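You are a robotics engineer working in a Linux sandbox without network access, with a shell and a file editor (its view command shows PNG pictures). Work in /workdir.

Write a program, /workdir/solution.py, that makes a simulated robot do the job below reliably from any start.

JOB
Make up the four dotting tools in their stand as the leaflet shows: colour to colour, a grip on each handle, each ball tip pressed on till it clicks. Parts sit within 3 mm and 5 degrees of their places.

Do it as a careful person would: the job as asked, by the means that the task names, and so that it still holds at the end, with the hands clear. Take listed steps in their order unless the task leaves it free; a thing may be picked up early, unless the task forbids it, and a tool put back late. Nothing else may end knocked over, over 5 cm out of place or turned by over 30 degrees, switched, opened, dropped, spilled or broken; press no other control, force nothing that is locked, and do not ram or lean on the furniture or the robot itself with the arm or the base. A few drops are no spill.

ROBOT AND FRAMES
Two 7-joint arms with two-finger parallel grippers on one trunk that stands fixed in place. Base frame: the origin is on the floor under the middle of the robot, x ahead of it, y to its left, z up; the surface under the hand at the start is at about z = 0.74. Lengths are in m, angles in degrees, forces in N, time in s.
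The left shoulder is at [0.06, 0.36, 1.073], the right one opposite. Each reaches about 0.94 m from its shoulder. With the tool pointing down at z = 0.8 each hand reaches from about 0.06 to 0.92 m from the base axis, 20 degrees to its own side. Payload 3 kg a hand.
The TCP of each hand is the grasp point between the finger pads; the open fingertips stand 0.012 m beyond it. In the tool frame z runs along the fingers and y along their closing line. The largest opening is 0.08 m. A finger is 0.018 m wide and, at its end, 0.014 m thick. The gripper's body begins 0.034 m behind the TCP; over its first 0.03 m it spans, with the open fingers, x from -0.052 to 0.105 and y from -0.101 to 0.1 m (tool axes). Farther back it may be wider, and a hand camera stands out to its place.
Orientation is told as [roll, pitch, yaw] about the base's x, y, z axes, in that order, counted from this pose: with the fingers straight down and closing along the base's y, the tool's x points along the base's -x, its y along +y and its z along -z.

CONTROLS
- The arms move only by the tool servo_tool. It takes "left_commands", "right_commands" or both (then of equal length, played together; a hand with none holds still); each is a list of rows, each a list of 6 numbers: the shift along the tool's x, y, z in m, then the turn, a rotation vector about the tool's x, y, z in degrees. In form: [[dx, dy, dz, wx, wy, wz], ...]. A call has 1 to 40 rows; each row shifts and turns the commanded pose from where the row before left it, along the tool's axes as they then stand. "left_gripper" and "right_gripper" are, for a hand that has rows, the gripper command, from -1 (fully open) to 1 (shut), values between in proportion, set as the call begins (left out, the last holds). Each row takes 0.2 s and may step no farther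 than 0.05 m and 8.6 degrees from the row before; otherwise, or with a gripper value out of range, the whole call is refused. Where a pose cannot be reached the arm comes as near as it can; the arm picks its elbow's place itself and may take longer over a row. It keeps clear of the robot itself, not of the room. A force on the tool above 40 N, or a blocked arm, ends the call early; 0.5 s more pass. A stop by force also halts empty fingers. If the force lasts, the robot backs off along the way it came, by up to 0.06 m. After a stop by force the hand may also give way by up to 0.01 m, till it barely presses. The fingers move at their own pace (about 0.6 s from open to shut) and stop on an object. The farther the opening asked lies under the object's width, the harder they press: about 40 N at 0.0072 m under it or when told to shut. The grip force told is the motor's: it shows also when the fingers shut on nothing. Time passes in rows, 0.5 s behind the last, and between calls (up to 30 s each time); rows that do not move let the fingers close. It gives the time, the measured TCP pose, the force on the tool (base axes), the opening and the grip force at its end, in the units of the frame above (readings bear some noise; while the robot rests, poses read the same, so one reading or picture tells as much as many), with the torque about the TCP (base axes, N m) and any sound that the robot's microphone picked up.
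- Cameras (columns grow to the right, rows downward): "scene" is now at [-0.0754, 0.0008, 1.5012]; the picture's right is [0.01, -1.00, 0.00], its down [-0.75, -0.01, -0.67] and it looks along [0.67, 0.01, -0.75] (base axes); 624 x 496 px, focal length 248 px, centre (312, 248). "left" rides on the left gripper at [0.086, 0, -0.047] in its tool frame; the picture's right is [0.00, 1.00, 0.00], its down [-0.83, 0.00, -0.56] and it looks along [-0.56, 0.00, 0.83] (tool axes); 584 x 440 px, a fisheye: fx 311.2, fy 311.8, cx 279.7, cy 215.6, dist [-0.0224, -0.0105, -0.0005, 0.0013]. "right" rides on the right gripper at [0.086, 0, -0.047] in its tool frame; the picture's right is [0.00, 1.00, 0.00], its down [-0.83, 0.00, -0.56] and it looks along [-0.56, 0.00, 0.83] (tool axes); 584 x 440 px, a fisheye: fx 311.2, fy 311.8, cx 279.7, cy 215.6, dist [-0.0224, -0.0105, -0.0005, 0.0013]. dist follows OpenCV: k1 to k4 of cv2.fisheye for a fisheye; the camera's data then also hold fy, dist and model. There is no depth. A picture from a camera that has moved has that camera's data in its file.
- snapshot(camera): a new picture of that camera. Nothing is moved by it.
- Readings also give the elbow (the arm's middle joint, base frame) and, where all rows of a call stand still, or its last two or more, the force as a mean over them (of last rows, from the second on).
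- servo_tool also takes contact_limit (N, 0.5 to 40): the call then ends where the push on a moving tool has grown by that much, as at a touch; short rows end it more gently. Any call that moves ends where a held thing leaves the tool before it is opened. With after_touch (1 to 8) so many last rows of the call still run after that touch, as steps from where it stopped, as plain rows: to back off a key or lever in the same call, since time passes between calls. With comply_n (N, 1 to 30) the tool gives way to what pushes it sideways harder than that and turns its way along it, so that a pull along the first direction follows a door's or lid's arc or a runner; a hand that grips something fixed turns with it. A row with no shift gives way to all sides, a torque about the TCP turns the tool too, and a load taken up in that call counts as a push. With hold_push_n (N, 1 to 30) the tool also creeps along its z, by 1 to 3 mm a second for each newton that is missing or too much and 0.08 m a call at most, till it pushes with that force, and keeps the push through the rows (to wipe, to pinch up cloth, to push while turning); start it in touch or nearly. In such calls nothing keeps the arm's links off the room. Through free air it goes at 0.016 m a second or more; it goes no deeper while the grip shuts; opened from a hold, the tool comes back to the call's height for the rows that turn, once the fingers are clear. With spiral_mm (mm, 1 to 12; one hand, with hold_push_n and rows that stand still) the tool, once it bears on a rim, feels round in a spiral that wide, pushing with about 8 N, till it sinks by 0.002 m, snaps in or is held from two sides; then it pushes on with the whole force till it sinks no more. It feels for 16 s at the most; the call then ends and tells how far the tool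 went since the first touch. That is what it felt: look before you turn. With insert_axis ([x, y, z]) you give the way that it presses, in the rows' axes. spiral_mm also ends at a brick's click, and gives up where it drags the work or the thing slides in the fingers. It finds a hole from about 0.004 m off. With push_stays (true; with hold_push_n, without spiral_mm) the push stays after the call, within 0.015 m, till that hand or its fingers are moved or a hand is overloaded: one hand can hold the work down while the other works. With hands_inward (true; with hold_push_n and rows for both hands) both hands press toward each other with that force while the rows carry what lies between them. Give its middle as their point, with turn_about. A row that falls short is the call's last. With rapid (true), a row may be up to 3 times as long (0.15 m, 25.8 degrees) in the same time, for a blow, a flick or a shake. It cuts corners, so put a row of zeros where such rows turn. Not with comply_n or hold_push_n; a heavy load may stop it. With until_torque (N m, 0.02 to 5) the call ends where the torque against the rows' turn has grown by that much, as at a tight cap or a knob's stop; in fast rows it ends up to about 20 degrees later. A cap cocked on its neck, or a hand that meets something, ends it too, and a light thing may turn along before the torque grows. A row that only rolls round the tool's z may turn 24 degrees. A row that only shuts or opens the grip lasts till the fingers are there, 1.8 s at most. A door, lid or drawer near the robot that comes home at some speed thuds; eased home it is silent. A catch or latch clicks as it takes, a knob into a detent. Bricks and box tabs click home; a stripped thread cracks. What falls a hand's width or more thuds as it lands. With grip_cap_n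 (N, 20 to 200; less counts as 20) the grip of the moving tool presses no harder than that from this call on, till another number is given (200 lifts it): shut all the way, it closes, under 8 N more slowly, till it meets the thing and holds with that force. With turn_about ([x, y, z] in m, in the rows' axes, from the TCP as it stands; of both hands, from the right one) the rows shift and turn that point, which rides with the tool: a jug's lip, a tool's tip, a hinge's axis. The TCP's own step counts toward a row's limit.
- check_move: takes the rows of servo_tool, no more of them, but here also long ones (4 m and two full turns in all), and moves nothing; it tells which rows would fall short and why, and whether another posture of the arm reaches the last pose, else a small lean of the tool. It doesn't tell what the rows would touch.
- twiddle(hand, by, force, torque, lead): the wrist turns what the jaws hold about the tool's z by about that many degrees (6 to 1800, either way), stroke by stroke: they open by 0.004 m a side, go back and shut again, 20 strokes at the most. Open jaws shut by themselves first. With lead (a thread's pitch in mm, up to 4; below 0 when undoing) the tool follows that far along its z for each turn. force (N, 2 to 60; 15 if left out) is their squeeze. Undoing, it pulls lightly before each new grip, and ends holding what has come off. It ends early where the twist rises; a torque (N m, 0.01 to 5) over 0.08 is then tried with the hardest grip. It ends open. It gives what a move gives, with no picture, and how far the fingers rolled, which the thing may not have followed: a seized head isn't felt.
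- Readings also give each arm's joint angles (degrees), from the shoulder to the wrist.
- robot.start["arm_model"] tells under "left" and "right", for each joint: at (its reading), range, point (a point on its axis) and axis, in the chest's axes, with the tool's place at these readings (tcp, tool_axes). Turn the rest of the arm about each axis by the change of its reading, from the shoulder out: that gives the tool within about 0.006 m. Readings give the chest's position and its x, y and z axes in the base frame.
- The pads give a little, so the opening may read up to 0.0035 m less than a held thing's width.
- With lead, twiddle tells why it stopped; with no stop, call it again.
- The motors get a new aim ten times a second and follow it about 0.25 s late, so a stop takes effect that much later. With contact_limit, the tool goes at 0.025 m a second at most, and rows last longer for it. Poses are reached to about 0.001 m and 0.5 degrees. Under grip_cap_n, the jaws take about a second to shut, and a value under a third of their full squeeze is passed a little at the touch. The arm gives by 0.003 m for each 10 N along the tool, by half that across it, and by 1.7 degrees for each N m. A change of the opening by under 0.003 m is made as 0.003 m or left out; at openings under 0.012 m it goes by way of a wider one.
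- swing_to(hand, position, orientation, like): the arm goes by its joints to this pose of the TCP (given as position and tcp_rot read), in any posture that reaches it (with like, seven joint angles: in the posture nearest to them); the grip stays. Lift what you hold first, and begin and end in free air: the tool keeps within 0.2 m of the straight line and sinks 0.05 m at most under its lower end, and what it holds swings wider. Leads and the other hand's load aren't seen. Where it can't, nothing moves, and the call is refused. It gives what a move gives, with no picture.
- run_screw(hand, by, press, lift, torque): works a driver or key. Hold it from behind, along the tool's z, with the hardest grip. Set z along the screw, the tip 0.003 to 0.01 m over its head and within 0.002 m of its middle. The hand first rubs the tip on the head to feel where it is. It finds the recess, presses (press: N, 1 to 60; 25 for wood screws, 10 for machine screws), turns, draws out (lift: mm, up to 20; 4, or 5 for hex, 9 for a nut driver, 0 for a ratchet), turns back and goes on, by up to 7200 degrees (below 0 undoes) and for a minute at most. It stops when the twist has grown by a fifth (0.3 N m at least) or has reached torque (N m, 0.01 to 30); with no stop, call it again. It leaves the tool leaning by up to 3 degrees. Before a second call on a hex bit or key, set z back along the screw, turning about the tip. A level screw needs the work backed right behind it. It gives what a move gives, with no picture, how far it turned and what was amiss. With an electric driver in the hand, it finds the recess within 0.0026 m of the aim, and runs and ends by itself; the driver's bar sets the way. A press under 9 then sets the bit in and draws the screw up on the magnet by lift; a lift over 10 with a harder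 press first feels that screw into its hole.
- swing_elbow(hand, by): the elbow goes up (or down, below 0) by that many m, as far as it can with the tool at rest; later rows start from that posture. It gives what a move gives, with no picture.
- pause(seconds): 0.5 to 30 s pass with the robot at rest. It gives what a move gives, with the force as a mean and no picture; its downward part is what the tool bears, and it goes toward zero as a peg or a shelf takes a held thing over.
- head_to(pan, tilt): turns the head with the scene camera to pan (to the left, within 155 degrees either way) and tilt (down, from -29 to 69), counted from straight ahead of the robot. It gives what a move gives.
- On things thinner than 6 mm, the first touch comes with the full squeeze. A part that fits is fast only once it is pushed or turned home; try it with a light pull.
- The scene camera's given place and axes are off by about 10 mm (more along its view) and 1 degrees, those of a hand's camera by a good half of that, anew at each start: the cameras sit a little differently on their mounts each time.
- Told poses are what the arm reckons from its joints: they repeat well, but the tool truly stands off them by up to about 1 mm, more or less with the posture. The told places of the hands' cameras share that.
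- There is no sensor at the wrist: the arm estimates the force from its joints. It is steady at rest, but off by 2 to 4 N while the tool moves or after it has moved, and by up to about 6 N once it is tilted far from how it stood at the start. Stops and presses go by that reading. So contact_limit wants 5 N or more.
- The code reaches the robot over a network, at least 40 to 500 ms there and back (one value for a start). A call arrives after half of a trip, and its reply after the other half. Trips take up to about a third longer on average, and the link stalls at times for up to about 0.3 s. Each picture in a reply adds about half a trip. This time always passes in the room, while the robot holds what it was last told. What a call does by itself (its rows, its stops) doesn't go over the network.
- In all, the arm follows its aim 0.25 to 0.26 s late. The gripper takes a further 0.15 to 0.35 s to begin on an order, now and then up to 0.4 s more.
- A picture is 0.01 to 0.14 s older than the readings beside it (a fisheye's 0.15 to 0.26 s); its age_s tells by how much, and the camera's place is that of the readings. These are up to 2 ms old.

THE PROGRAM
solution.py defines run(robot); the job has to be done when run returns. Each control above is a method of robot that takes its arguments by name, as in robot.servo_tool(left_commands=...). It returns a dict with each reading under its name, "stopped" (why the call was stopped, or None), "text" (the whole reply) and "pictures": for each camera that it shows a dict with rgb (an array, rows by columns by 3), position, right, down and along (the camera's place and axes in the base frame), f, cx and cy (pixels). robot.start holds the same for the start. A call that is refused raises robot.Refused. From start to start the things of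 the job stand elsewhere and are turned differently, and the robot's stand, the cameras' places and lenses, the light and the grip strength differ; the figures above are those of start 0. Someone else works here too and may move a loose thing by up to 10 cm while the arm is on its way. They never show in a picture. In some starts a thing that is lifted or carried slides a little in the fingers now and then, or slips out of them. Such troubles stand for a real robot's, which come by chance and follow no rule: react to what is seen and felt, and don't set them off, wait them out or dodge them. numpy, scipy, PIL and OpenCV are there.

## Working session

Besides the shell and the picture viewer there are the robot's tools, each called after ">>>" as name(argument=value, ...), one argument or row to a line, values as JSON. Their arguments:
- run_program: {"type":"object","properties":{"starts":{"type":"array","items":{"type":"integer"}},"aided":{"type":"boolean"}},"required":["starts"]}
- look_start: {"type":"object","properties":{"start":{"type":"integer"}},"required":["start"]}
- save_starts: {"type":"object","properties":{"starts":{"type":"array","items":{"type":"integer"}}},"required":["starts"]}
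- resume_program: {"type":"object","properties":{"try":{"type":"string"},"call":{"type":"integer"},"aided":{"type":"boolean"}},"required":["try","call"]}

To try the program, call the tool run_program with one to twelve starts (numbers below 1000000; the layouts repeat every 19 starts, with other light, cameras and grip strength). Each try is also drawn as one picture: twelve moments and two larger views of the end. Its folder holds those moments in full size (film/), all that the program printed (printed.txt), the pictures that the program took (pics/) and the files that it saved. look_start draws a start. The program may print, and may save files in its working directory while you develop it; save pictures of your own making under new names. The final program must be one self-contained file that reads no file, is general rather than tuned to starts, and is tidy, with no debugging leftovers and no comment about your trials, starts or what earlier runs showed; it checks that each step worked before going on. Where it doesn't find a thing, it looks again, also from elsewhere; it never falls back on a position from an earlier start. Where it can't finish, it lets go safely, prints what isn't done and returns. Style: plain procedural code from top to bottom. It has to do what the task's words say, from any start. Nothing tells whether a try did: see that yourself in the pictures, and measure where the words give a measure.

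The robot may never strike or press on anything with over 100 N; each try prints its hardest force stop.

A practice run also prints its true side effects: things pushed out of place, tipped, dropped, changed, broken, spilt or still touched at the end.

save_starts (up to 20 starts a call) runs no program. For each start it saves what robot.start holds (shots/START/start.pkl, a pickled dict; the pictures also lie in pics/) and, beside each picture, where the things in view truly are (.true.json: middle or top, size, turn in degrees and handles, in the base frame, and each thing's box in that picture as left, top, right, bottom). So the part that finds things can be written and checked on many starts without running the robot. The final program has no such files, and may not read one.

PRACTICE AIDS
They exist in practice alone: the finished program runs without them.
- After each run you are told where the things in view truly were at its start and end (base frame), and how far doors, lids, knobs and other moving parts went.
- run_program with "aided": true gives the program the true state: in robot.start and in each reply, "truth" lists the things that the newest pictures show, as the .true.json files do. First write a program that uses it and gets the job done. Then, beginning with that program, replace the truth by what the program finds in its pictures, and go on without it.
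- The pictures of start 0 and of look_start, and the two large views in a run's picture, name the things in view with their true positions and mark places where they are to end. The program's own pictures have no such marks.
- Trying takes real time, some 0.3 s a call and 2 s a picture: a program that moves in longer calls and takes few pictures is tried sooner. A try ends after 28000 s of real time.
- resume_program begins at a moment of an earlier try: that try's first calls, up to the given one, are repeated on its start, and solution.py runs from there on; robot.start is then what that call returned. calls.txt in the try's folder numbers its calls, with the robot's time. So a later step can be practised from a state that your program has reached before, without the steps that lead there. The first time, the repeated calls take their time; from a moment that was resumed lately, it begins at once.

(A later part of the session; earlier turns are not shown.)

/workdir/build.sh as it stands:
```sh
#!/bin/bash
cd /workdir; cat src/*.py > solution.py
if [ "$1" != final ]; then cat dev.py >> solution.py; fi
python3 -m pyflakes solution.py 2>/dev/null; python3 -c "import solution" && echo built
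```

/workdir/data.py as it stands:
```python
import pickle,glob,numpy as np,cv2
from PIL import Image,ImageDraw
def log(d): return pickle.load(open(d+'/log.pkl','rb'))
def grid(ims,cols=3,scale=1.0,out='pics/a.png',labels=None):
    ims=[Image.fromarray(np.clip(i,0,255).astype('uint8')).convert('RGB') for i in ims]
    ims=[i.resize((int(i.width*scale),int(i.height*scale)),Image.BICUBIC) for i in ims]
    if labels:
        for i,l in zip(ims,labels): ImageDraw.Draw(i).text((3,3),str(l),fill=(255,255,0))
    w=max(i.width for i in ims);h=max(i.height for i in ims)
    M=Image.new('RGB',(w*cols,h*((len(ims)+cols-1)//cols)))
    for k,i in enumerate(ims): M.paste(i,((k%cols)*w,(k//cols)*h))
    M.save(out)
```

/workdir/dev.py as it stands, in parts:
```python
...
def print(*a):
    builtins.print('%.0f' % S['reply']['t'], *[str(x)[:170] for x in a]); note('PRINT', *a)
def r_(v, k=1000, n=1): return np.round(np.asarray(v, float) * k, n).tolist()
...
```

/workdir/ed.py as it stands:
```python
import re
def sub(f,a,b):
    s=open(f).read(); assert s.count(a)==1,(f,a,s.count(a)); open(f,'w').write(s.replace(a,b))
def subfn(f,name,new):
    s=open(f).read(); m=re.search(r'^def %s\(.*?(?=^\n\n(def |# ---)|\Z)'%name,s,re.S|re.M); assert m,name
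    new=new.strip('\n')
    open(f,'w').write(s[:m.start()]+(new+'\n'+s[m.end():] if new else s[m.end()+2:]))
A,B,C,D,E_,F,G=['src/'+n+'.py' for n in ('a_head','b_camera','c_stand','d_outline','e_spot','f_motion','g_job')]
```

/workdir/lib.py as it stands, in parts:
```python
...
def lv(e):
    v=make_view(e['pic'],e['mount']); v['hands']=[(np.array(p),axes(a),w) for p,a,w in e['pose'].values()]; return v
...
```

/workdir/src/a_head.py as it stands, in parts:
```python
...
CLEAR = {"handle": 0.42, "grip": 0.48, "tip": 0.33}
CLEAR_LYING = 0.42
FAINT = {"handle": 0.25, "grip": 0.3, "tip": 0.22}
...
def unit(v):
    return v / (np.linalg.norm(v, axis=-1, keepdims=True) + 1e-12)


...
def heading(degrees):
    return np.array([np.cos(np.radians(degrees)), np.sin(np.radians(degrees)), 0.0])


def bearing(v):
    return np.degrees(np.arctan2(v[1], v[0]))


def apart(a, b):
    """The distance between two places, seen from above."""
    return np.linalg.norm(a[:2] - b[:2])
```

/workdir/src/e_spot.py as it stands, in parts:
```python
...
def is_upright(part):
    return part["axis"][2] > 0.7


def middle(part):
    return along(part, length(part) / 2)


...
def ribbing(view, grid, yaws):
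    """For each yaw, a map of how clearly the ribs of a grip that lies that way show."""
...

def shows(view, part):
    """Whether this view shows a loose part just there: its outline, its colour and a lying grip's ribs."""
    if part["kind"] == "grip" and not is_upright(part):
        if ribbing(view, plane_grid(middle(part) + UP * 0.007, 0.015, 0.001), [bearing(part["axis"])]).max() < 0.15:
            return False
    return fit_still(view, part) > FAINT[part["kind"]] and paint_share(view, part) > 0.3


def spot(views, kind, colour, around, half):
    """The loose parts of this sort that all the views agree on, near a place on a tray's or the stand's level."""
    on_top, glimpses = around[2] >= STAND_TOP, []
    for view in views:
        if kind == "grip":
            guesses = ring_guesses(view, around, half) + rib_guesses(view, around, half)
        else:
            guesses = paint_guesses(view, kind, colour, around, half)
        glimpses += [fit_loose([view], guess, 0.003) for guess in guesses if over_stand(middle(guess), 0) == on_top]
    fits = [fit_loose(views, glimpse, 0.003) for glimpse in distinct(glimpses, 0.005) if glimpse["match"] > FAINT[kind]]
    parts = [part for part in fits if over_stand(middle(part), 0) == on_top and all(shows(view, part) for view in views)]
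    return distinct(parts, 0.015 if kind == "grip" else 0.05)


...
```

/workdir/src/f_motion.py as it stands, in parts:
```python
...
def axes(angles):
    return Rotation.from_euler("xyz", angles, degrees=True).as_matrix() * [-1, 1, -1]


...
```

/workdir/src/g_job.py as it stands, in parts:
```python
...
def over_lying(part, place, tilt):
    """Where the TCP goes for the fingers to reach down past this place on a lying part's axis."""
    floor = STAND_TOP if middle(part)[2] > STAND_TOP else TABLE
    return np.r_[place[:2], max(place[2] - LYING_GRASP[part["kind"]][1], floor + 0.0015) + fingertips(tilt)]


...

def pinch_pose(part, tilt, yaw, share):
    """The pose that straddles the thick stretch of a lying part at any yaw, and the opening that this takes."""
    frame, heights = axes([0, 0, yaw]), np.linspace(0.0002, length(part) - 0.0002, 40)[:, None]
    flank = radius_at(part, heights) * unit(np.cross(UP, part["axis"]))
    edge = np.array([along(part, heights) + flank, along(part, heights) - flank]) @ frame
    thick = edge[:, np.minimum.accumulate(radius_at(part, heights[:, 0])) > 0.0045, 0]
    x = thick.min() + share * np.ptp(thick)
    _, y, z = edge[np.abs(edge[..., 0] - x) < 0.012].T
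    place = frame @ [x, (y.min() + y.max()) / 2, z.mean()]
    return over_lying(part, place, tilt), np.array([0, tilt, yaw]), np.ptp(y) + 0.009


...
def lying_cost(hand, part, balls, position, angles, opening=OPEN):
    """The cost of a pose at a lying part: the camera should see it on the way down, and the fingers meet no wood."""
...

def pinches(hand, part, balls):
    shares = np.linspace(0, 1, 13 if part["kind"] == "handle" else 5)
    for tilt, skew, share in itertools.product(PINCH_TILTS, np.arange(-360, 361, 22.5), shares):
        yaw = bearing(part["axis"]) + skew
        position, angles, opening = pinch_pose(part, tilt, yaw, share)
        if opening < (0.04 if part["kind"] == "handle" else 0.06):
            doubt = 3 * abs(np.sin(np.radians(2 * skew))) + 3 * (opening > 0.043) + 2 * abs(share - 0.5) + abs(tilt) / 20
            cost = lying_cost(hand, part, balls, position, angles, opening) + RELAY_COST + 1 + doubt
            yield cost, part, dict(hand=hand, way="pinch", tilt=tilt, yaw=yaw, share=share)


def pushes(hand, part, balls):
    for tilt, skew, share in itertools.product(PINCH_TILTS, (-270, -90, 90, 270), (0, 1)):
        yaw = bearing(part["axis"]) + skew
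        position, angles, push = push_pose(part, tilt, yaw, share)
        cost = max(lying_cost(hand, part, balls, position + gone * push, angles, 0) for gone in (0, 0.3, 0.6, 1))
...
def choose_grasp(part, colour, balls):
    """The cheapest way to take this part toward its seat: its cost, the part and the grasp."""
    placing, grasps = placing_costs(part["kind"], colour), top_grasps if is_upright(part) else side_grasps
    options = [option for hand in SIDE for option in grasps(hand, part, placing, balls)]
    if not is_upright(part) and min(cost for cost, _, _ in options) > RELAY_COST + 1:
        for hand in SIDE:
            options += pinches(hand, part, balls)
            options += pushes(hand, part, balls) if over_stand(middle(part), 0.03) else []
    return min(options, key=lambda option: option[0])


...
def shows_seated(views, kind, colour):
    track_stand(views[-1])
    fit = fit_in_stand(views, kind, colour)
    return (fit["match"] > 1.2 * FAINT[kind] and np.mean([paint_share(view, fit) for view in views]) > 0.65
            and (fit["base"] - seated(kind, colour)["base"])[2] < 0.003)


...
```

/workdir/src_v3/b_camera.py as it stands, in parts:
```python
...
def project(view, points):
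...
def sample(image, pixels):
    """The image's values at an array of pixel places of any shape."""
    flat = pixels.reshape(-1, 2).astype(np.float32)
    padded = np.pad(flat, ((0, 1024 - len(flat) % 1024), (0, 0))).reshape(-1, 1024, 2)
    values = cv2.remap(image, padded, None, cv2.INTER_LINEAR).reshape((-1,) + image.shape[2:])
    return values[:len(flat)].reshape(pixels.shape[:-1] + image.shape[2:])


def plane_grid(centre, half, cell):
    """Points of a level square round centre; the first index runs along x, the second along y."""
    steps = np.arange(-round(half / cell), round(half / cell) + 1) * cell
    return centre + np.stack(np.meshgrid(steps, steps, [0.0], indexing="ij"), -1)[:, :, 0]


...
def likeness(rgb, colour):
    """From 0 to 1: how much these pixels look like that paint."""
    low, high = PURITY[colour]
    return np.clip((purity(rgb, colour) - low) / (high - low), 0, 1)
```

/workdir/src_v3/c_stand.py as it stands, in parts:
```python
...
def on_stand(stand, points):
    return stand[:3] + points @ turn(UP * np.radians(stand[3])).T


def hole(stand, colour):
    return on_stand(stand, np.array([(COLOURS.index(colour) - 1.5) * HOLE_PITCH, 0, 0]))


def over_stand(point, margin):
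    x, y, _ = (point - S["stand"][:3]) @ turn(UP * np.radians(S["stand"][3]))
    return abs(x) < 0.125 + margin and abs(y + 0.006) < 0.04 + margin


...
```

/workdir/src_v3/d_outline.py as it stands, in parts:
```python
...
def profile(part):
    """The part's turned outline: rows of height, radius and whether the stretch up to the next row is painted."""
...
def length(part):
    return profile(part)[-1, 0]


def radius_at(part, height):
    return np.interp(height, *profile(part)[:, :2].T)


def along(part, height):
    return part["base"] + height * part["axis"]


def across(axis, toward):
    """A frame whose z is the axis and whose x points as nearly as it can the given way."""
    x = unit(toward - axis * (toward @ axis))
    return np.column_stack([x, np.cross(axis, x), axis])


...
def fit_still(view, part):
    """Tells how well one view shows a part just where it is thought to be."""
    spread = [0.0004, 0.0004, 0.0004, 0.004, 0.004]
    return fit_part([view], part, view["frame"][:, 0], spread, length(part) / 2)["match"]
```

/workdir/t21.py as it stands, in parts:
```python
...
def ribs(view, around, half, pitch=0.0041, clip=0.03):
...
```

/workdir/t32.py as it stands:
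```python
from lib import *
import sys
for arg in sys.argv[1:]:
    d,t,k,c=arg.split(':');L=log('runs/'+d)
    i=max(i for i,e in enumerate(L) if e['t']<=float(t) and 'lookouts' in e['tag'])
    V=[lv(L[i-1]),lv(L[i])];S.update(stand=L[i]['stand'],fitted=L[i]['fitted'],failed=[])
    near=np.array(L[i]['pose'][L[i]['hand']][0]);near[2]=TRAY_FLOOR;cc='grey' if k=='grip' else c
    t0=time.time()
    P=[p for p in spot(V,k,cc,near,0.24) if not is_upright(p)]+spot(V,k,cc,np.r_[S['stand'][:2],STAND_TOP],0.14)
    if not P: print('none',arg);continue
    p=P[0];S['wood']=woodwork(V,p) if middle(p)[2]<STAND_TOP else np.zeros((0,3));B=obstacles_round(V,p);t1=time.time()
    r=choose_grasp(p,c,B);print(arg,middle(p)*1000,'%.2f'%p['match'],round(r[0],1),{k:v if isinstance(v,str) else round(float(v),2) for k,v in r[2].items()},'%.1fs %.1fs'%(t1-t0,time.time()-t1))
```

View /workdir/pics/a.png

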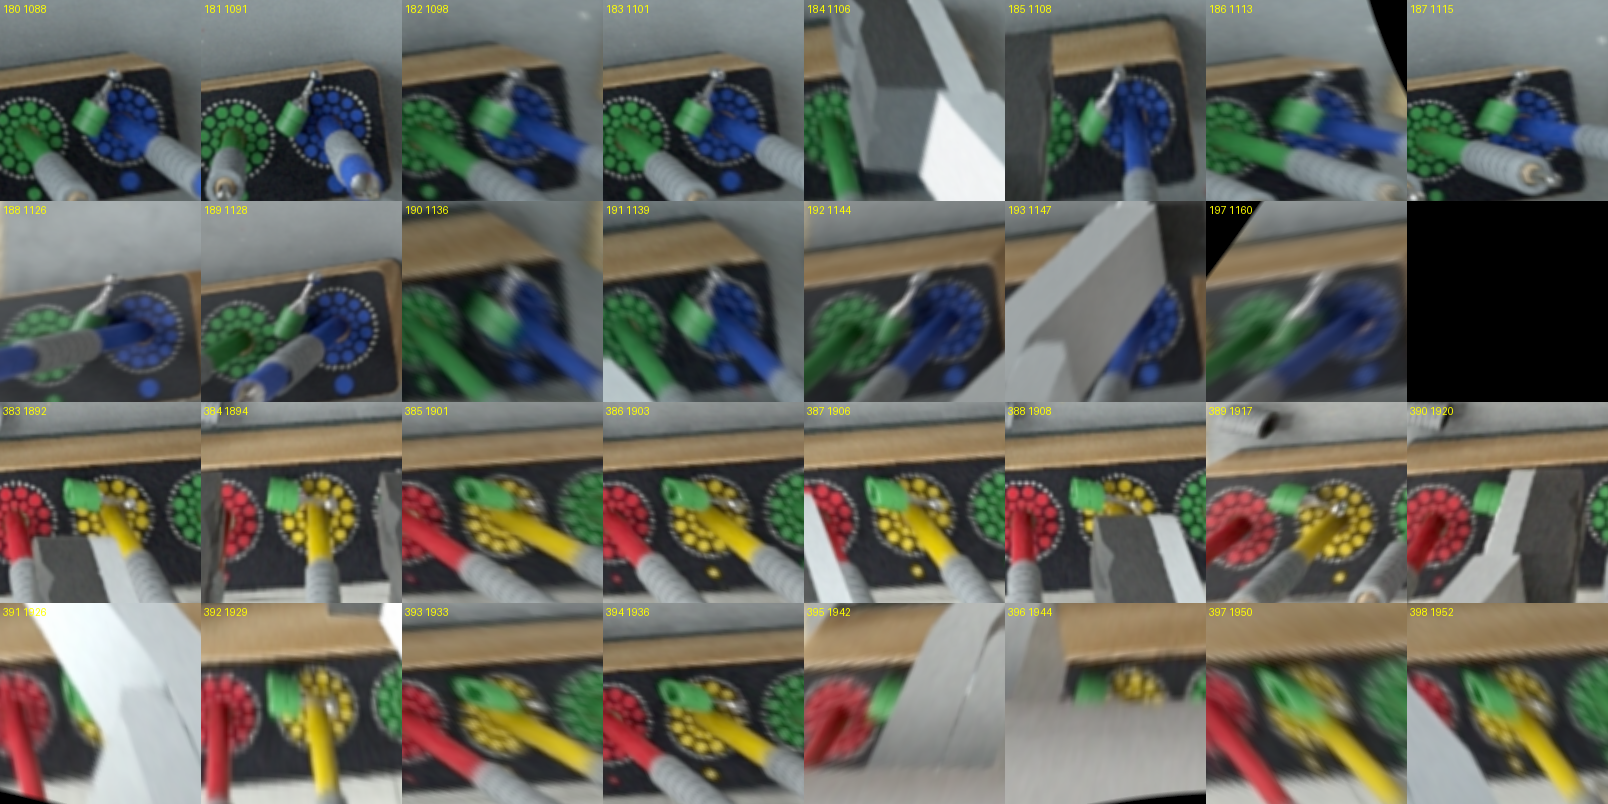

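```bash
cd /workdir; python3 - <<'E'
from ed import *
subfn(G,'pinch_pose','''
def pinch_pose(part, tilt, yaw, share):
    """The pose that straddles a lying part at any yaw, and the opening that this takes."""
    frame, heights = axes([0, 0, yaw]), np.linspace(0.0002, length(part) - 0.0002, 40)[:, None]
    flank = radius_at(part, heights) * unit(np.cross(UP, part["axis"]))
    edge = np.concatenate([along(part, heights) + flank, along(part, heights) - flank]) @ frame
    x = edge[:, 0].min() + share * np.ptp(edge[:, 0])
    _, y, z = edge[np.abs(edge[:, 0] - x) < 0.012].T
    place = frame @ [x, (y.min() + y.max()) / 2, z.mean()]
    return over_lying(part, place, tilt), np.array([0, tilt, yaw]), np.ptp(y) + 0.009
''')
subfn(G,'pinches','''
def pinches(hand, part, balls):
    """Pinches are the more doubtful the more askew, wide, tilted or far from the part's thick stretch they are."""
    heights = np.linspace(0, length(part), 40)
    bulk = along(part, np.average(heights, weights=radius_at(part, heights) ** 2))
    shares = np.linspace(0, 1, 13 if part["kind"] == "handle" else 7)
    for tilt, skew, share in itertools.product(PINCH_TILTS, np.arange(-360, 361, 22.5), shares):
        yaw = bearing(part["axis"]) + skew
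        position, angles, opening = pinch_pose(part, tilt, yaw, share)
        if opening < (0.04 if part["kind"] == "handle" else 0.06):
            doubt = 3 * abs(np.sin(np.radians(2 * skew))) + 2 * (opening > 0.043) + abs(tilt) / 20
            doubt += 5 * apart(position, bulk) / length(part)
            cost = lying_cost(hand, part, balls, position, angles, opening) + RELAY_COST + 1 + doubt
            yield cost, part, dict(hand=hand, way="pinch", tilt=tilt, yaw=yaw, share=share)
''')
sub(E_,'''    parts = [part for part in fits if over_stand(middle(part), 0) == on_top and all(shows(view, part) for view in views)]
''','''    parts = [part for part in fits if has_room(part, on_top) and all(shows(view, part) for view in views)]
''')
sub(E_,"for guess in guesses if over_stand(middle(guess), 0) == on_top]","for guess in guesses if has_room(guess, on_top)]")
sub(E_,'''def spot(views''','''def has_room(part, on_top):
    """Whether a loose part can be there: off the stand, or else on its top and clear of the handles in it."""
    handles = [hole(S["stand"], colour) for colour in COLOURS if S["fitted"][colour]]
    return over_stand(middle(part), 0) == on_top and all(apart(along(part, 0.008), handle) > 0.011 for handle in handles)


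def spot(views''')
E
./build.sh; python3 t32.py 018_start4:1100:tip:green 018_start4:1110:tip:green 018_start3:1900:tip:green 018_start3:232:handle:blue 019_start7:822:tip:red 018_start5:2532:tip:yellow; cat > t34.py <<'E'
from lib import *
import sys
n=0
for d in sys.argv[1:]:
    L=log('runs/'+d);seen=0
    for i in range(1,len(L)):
        e=L[i]
        if 'lookouts' in e['tag'] and 'lookouts' in L[i-1]['tag'] and L[i-1]['hand']==e['hand'] and e['stand'] is not None and e['t']-L[i-1]['t']<3.2 and e['t']>100:
            p=(np.array(e['pose'][e['hand']][0])+L[i-1]['pose'][e['hand']][0])/2;S.update(stand=e['stand'],fitted=e['fitted'])
            if not over_stand(p,0.12) or seen>=4 or i%3: continue
            seen+=1;V=[lv(L[i-1]),lv(e)]
            for k,c in [('grip','grey')]+[(k,c) for k in('handle','tip') for c in COLOURS]:
                if k!='grip' and k in e['fitted'][c] or k=='tip' and not e['fitted'][c]: continue
                n+=1
                for q in spot(V,k,c,np.r_[S['stand'][:2],STAND_TOP],0.14): print(d,'%.0f'%e['t'],k,c,middle(q)*1000,'%.2f'%q['match'],is_upright(q))
print(n)
E
time python3 t34.py 019_start7 018_start2 018_start5 018_start6 018_start12 017_start1
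```

```text
built
018_start4:1100:tip:green [726.98 -64.59 785.43] 0.79 16.3 {'hand': 'left', 'way': 'pinch', 'tilt': 60.0, 'yaw': -208.02, 'share': 0.0} 7.6s 1.2s
018_start4:1110:tip:green [ 744.49 -107.54  782.24] 0.64 17.9 {'hand': 'right', 'way': 'pinch', 'tilt': 60.0, 'yaw': 180.06, 'share': 0.0} 6.6s 1.2s
018_start3:1900:tip:green [846.36 -18.95 785.62] 0.68 14.7 {'hand': 'right', 'way': 'pinch', 'tilt': -35.0, 'yaw': 10.67, 'share': 1.0} 3.8s 1.2s
018_start3:232:handle:blue [867.72 220.93 748.79] 0.72 15.4 {'hand': 'left', 'way': 'pinch', 'tilt': 20.0, 'yaw': -142.89, 'share': 0.67} 5.4s 1.1s
019_start7:822:tip:red [ 756.36 -156.8   746.85] 0.66 17.0 {'hand': 'right', 'way': 'pinch', 'tilt': -18.0, 'yaw': 75.76, 'share': 0.67} 4.4s 1.1s
018_start5:2532:tip:yellow [687.9   -8.59 746.62] 0.61 12.3 {'hand': 'right', 'way': 'pinch', 'tilt': 0.0, 'yaw': 74.06, 'share': 0.83} 6.7s 1.3s
019_start7 303 grip grey [745.59 -27.26 783.52] 0.48 False
019_start7 303 grip grey [714.45  11.87 789.92] 0.43 True
019_start7 303 handle green [716.54   5.2  826.73] 0.30 True
019_start7 303 tip red [791.15 -83.44 784.55] 0.49 False
019_start7 822 grip grey [812.21 -94.22 789.5 ] 0.43 True
019_start7 822 handle blue [695.19   9.1  776.94] 0.39 False
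019_start7 1128 handle blue [676.62  16.76 826.4 ] 0.32 True
018_start5 285 handle red [626.25  99.49 820.38] 0.37 True
018_start5 285 handle yellow [674.49  81.86 823.67] 0.37 True
018_start5 285 handle green [724.2   63.44 822.71] 0.34 True
018_start5 285 tip blue [775.15  21.99 778.78] 0.42 False
018_start5 294 grip grey [700.2   65.26 791.24] 0.55 True
018_start5 294 grip grey [695.39  82.36 792.51] 0.57 True
018_start5 294 grip grey [597.21 119.91 793.13] 0.47 True
018_start5 294 handle yellow [639.72  78.02 783.74] 0.38 False
018_start5 294 handle yellow [691.59  79.72 792.87] 0.39 False
018_start5 294 handle green [702.86  57.26 777.12] 0.40 False
018_start5 294 tip blue [766.94  22.53 784.3 ] 0.43 False
018_start5 376 grip grey [748.87  56.56 783.67] 0.63 False
018_start5 376 grip grey [694.02  53.85 792.66] 0.55 True
018_start5 376 grip grey [650.61  81.71 793.12] 0.53 True
018_start5 376 grip grey [747.85  30.31 785.46] 0.56 False
018_start5 376 grip grey [640.23  66.44 781.64] 0.44 False
018_start5 376 grip grey [678.48  33.38 776.67] 0.43 False
018_start5 376 handle red [602.75  98.19 826.05] 0.35 True
018_start5 376 handle yellow [681.31  70.26 778.83] 0.33 False
018_start5 376 handle green [702.59  57.01 778.06] 0.44 False
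018_start5 536 grip grey [680.8   96.26 789.21] 0.44 False
018_start5 536 grip grey [629.78 112.85 786.69] 0.39 False
018_start5 536 handle red [627.51  97.66 819.62] 0.37 True
018_start5 536 handle yellow [676.54  82.17 820.9 ] 0.34 True
018_start5 536 handle green [757.46  51.35 781.21] 0.39 False
018_start5 536 handle green [704.12  55.93 789.78] 0.33 False
018_start5 536 tip blue [775.82  20.32 777.22] 0.41 False
018_start6 482 grip grey [654.42 -29.79 786.46] 0.54 False
018_start6 482 grip grey [644.94  18.03 781.91] 0.55 False
018_start6 482 grip grey [642.51 -88.32 786.02] 0.46 False
018_start6 482 grip grey [648.3   74.1  785.89] 0.45 False
018_start6 489 grip grey [645.59 -34.93 783.28] 0.45 False
018_start6 489 grip grey [646.57  20.95 783.49] 0.47 False
018_start6 584 grip grey [645.79  26.97 784.47] 0.47 False
018_start6 584 tip blue [683.82  44.06 780.6 ] 0.50 False
018_start6 645 grip grey [697.11 -58.39 788.74] 0.53 True
018_start6 645 tip blue [684.22  42.81 782.57] 0.45 False
018_start12 551 tip blue [540.62  74.47 777.29] 0.40 False
018_start12 662 tip blue [539.99  74.6  778.77] 0.42 False
018_start12 737 grip grey [700.63 -30.18 795.1 ] 0.33 True
018_start12 852 grip grey [631.31  36.24 792.73] 0.37 True
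018_start12 852 tip blue [537.69  82.23 778.84] 0.41 False
017_start1 810 grip grey [793.22  22.63 791.59] 0.53 True
017_start1 810 grip grey [783.94   0.6  789.07] 0.45 False
017_start1 810 grip grey [781.32  34.68 793.48] 0.43 True
017_start1 810 tip blue [795.53 -19.45 779.94] 0.43 False
017_start1 829 grip grey [834.6    7.46 794.37] 0.36 True
017_start1 829 tip blue [790.66 -17.69 786.77] 0.50 False
85
real	1m17.016s
user	1m15.796s
sys	0m1.098s
```

```bash
cd /workdir; python3 - <<'E'
from ed import *
subfn(E_,'paint_share','''
def paint_share(view, part, darkest=0):
    """How much of a handle's body, a grip or a tip's collar has its colour in this view."""
    top, radius = profile(part)[3, :2]
    frame = across(part["axis"], view["position"] - part["base"])
    heights = np.linspace(part.get("sunk", 0) + 0.003, top - 0.002, 8)
    points = [radius * heading(angle) + UP * height for angle in range(-40, 41, 20) for height in heights]
    rgb = sample(view["rgb"], project(view, part["base"] + np.array(points) @ frame.T))
    return (likeness(rgb, part["colour"]) * (rgb.max(1) > darkest)).mean()
''')
subfn(E_,'shows','''
def shows(view, part):
    """Whether this view shows a loose part just there: its outline, its colour and a lying grip's ribs.

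    Among the dots on the stand's top, its colour has to be unbroken by the black between them.
    """
    if part["kind"] == "grip" and not is_upright(part):
        if ribbing(view, plane_grid(middle(part) + UP * 0.007, 0.015, 0.001), [bearing(part["axis"])]).max() < 0.15:
            return False
    if over_stand(middle(part), 0):
        top = on_stand(S["stand"], plane_grid(np.zeros(3), 0.03, 0.002) * [4, 1, 1])
        black = np.percentile(sample(view["rgb"], project(view, top)).max(2), 25)
        return fit_still(view, part) > CLEAR_LYING and paint_share(view, part, 1.7 * black) > 0.85
    return fit_still(view, part) > FAINT[part["kind"]] and paint_share(view, part) > 0.3
''')
E
./build.sh; python3 t32.py 018_start4:1092:tip:green 018_start4:1100:tip:green 018_start4:1110:tip:green 018_start4:1116:tip:green 018_start3:1895:tip:green 018_start3:1900:tip:green 018_start3:1909:tip:green;  python3 t34.py 019_start7 018_start2 018_start5 018_start6 018_start12 017_start1 018_start4 018_start3
```

```text
built
018_start4:1092:tip:green [727.11 -64.42 784.57] 0.76 16.3 {'hand': 'left', 'way': 'pinch', 'tilt': 60.0, 'yaw': -207.94, 'share': 0.0} 10.5s 1.1s
018_start4:1100:tip:green [726.98 -64.59 785.43] 0.79 16.3 {'hand': 'left', 'way': 'pinch', 'tilt': 60.0, 'yaw': -208.02, 'share': 0.0} 6.6s 1.1s
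none 018_start4:1110:tip:green
018_start4:1116:tip:green [724.51 -67.93 787.49] 0.68 15.6 {'hand': 'left', 'way': 'pinch', 'tilt': 60.0, 'yaw': -199.97, 'share': 0.0} 7.8s 1.1s
018_start3:1895:tip:green [846.36 -18.95 785.62] 0.68 14.7 {'hand': 'right', 'way': 'pinch', 'tilt': -35.0, 'yaw': 10.67, 'share': 1.0} 3.4s 1.0s
018_start3:1900:tip:green [846.36 -18.95 785.62] 0.68 14.7 {'hand': 'right', 'way': 'pinch', 'tilt': -35.0, 'yaw': 10.67, 'share': 1.0} 3.3s 1.0s
018_start3:1909:tip:green [922.23  84.57 739.4 ] 0.32 inf {'hand': 'left', 'way': 'side', 'tilt': 0.0, 'yaw': -301.67, 'share': 0.0} 11.0s 1.0s
019_start7 303 tip red [791.15 -83.44 784.55] 0.49 False
125
```

```bash
cd /workdir; python3 - <<'E'
from ed import *
sub(G,'''    if not is_upright(part) and min(cost for cost, _, _ in options) > RELAY_COST + 1:''','''    if not is_upright(part) and part["match"] > CLEAR_LYING and min(option[0] for option in options) > RELAY_COST + 1:''')
sub(A,"CLEAR_LYING = 0.42","CLEAR_LYING = 0.46")
E
./build.sh; cat exp_slip.py >> solution.py; python3 -c "import solution"
```

```text
built
```

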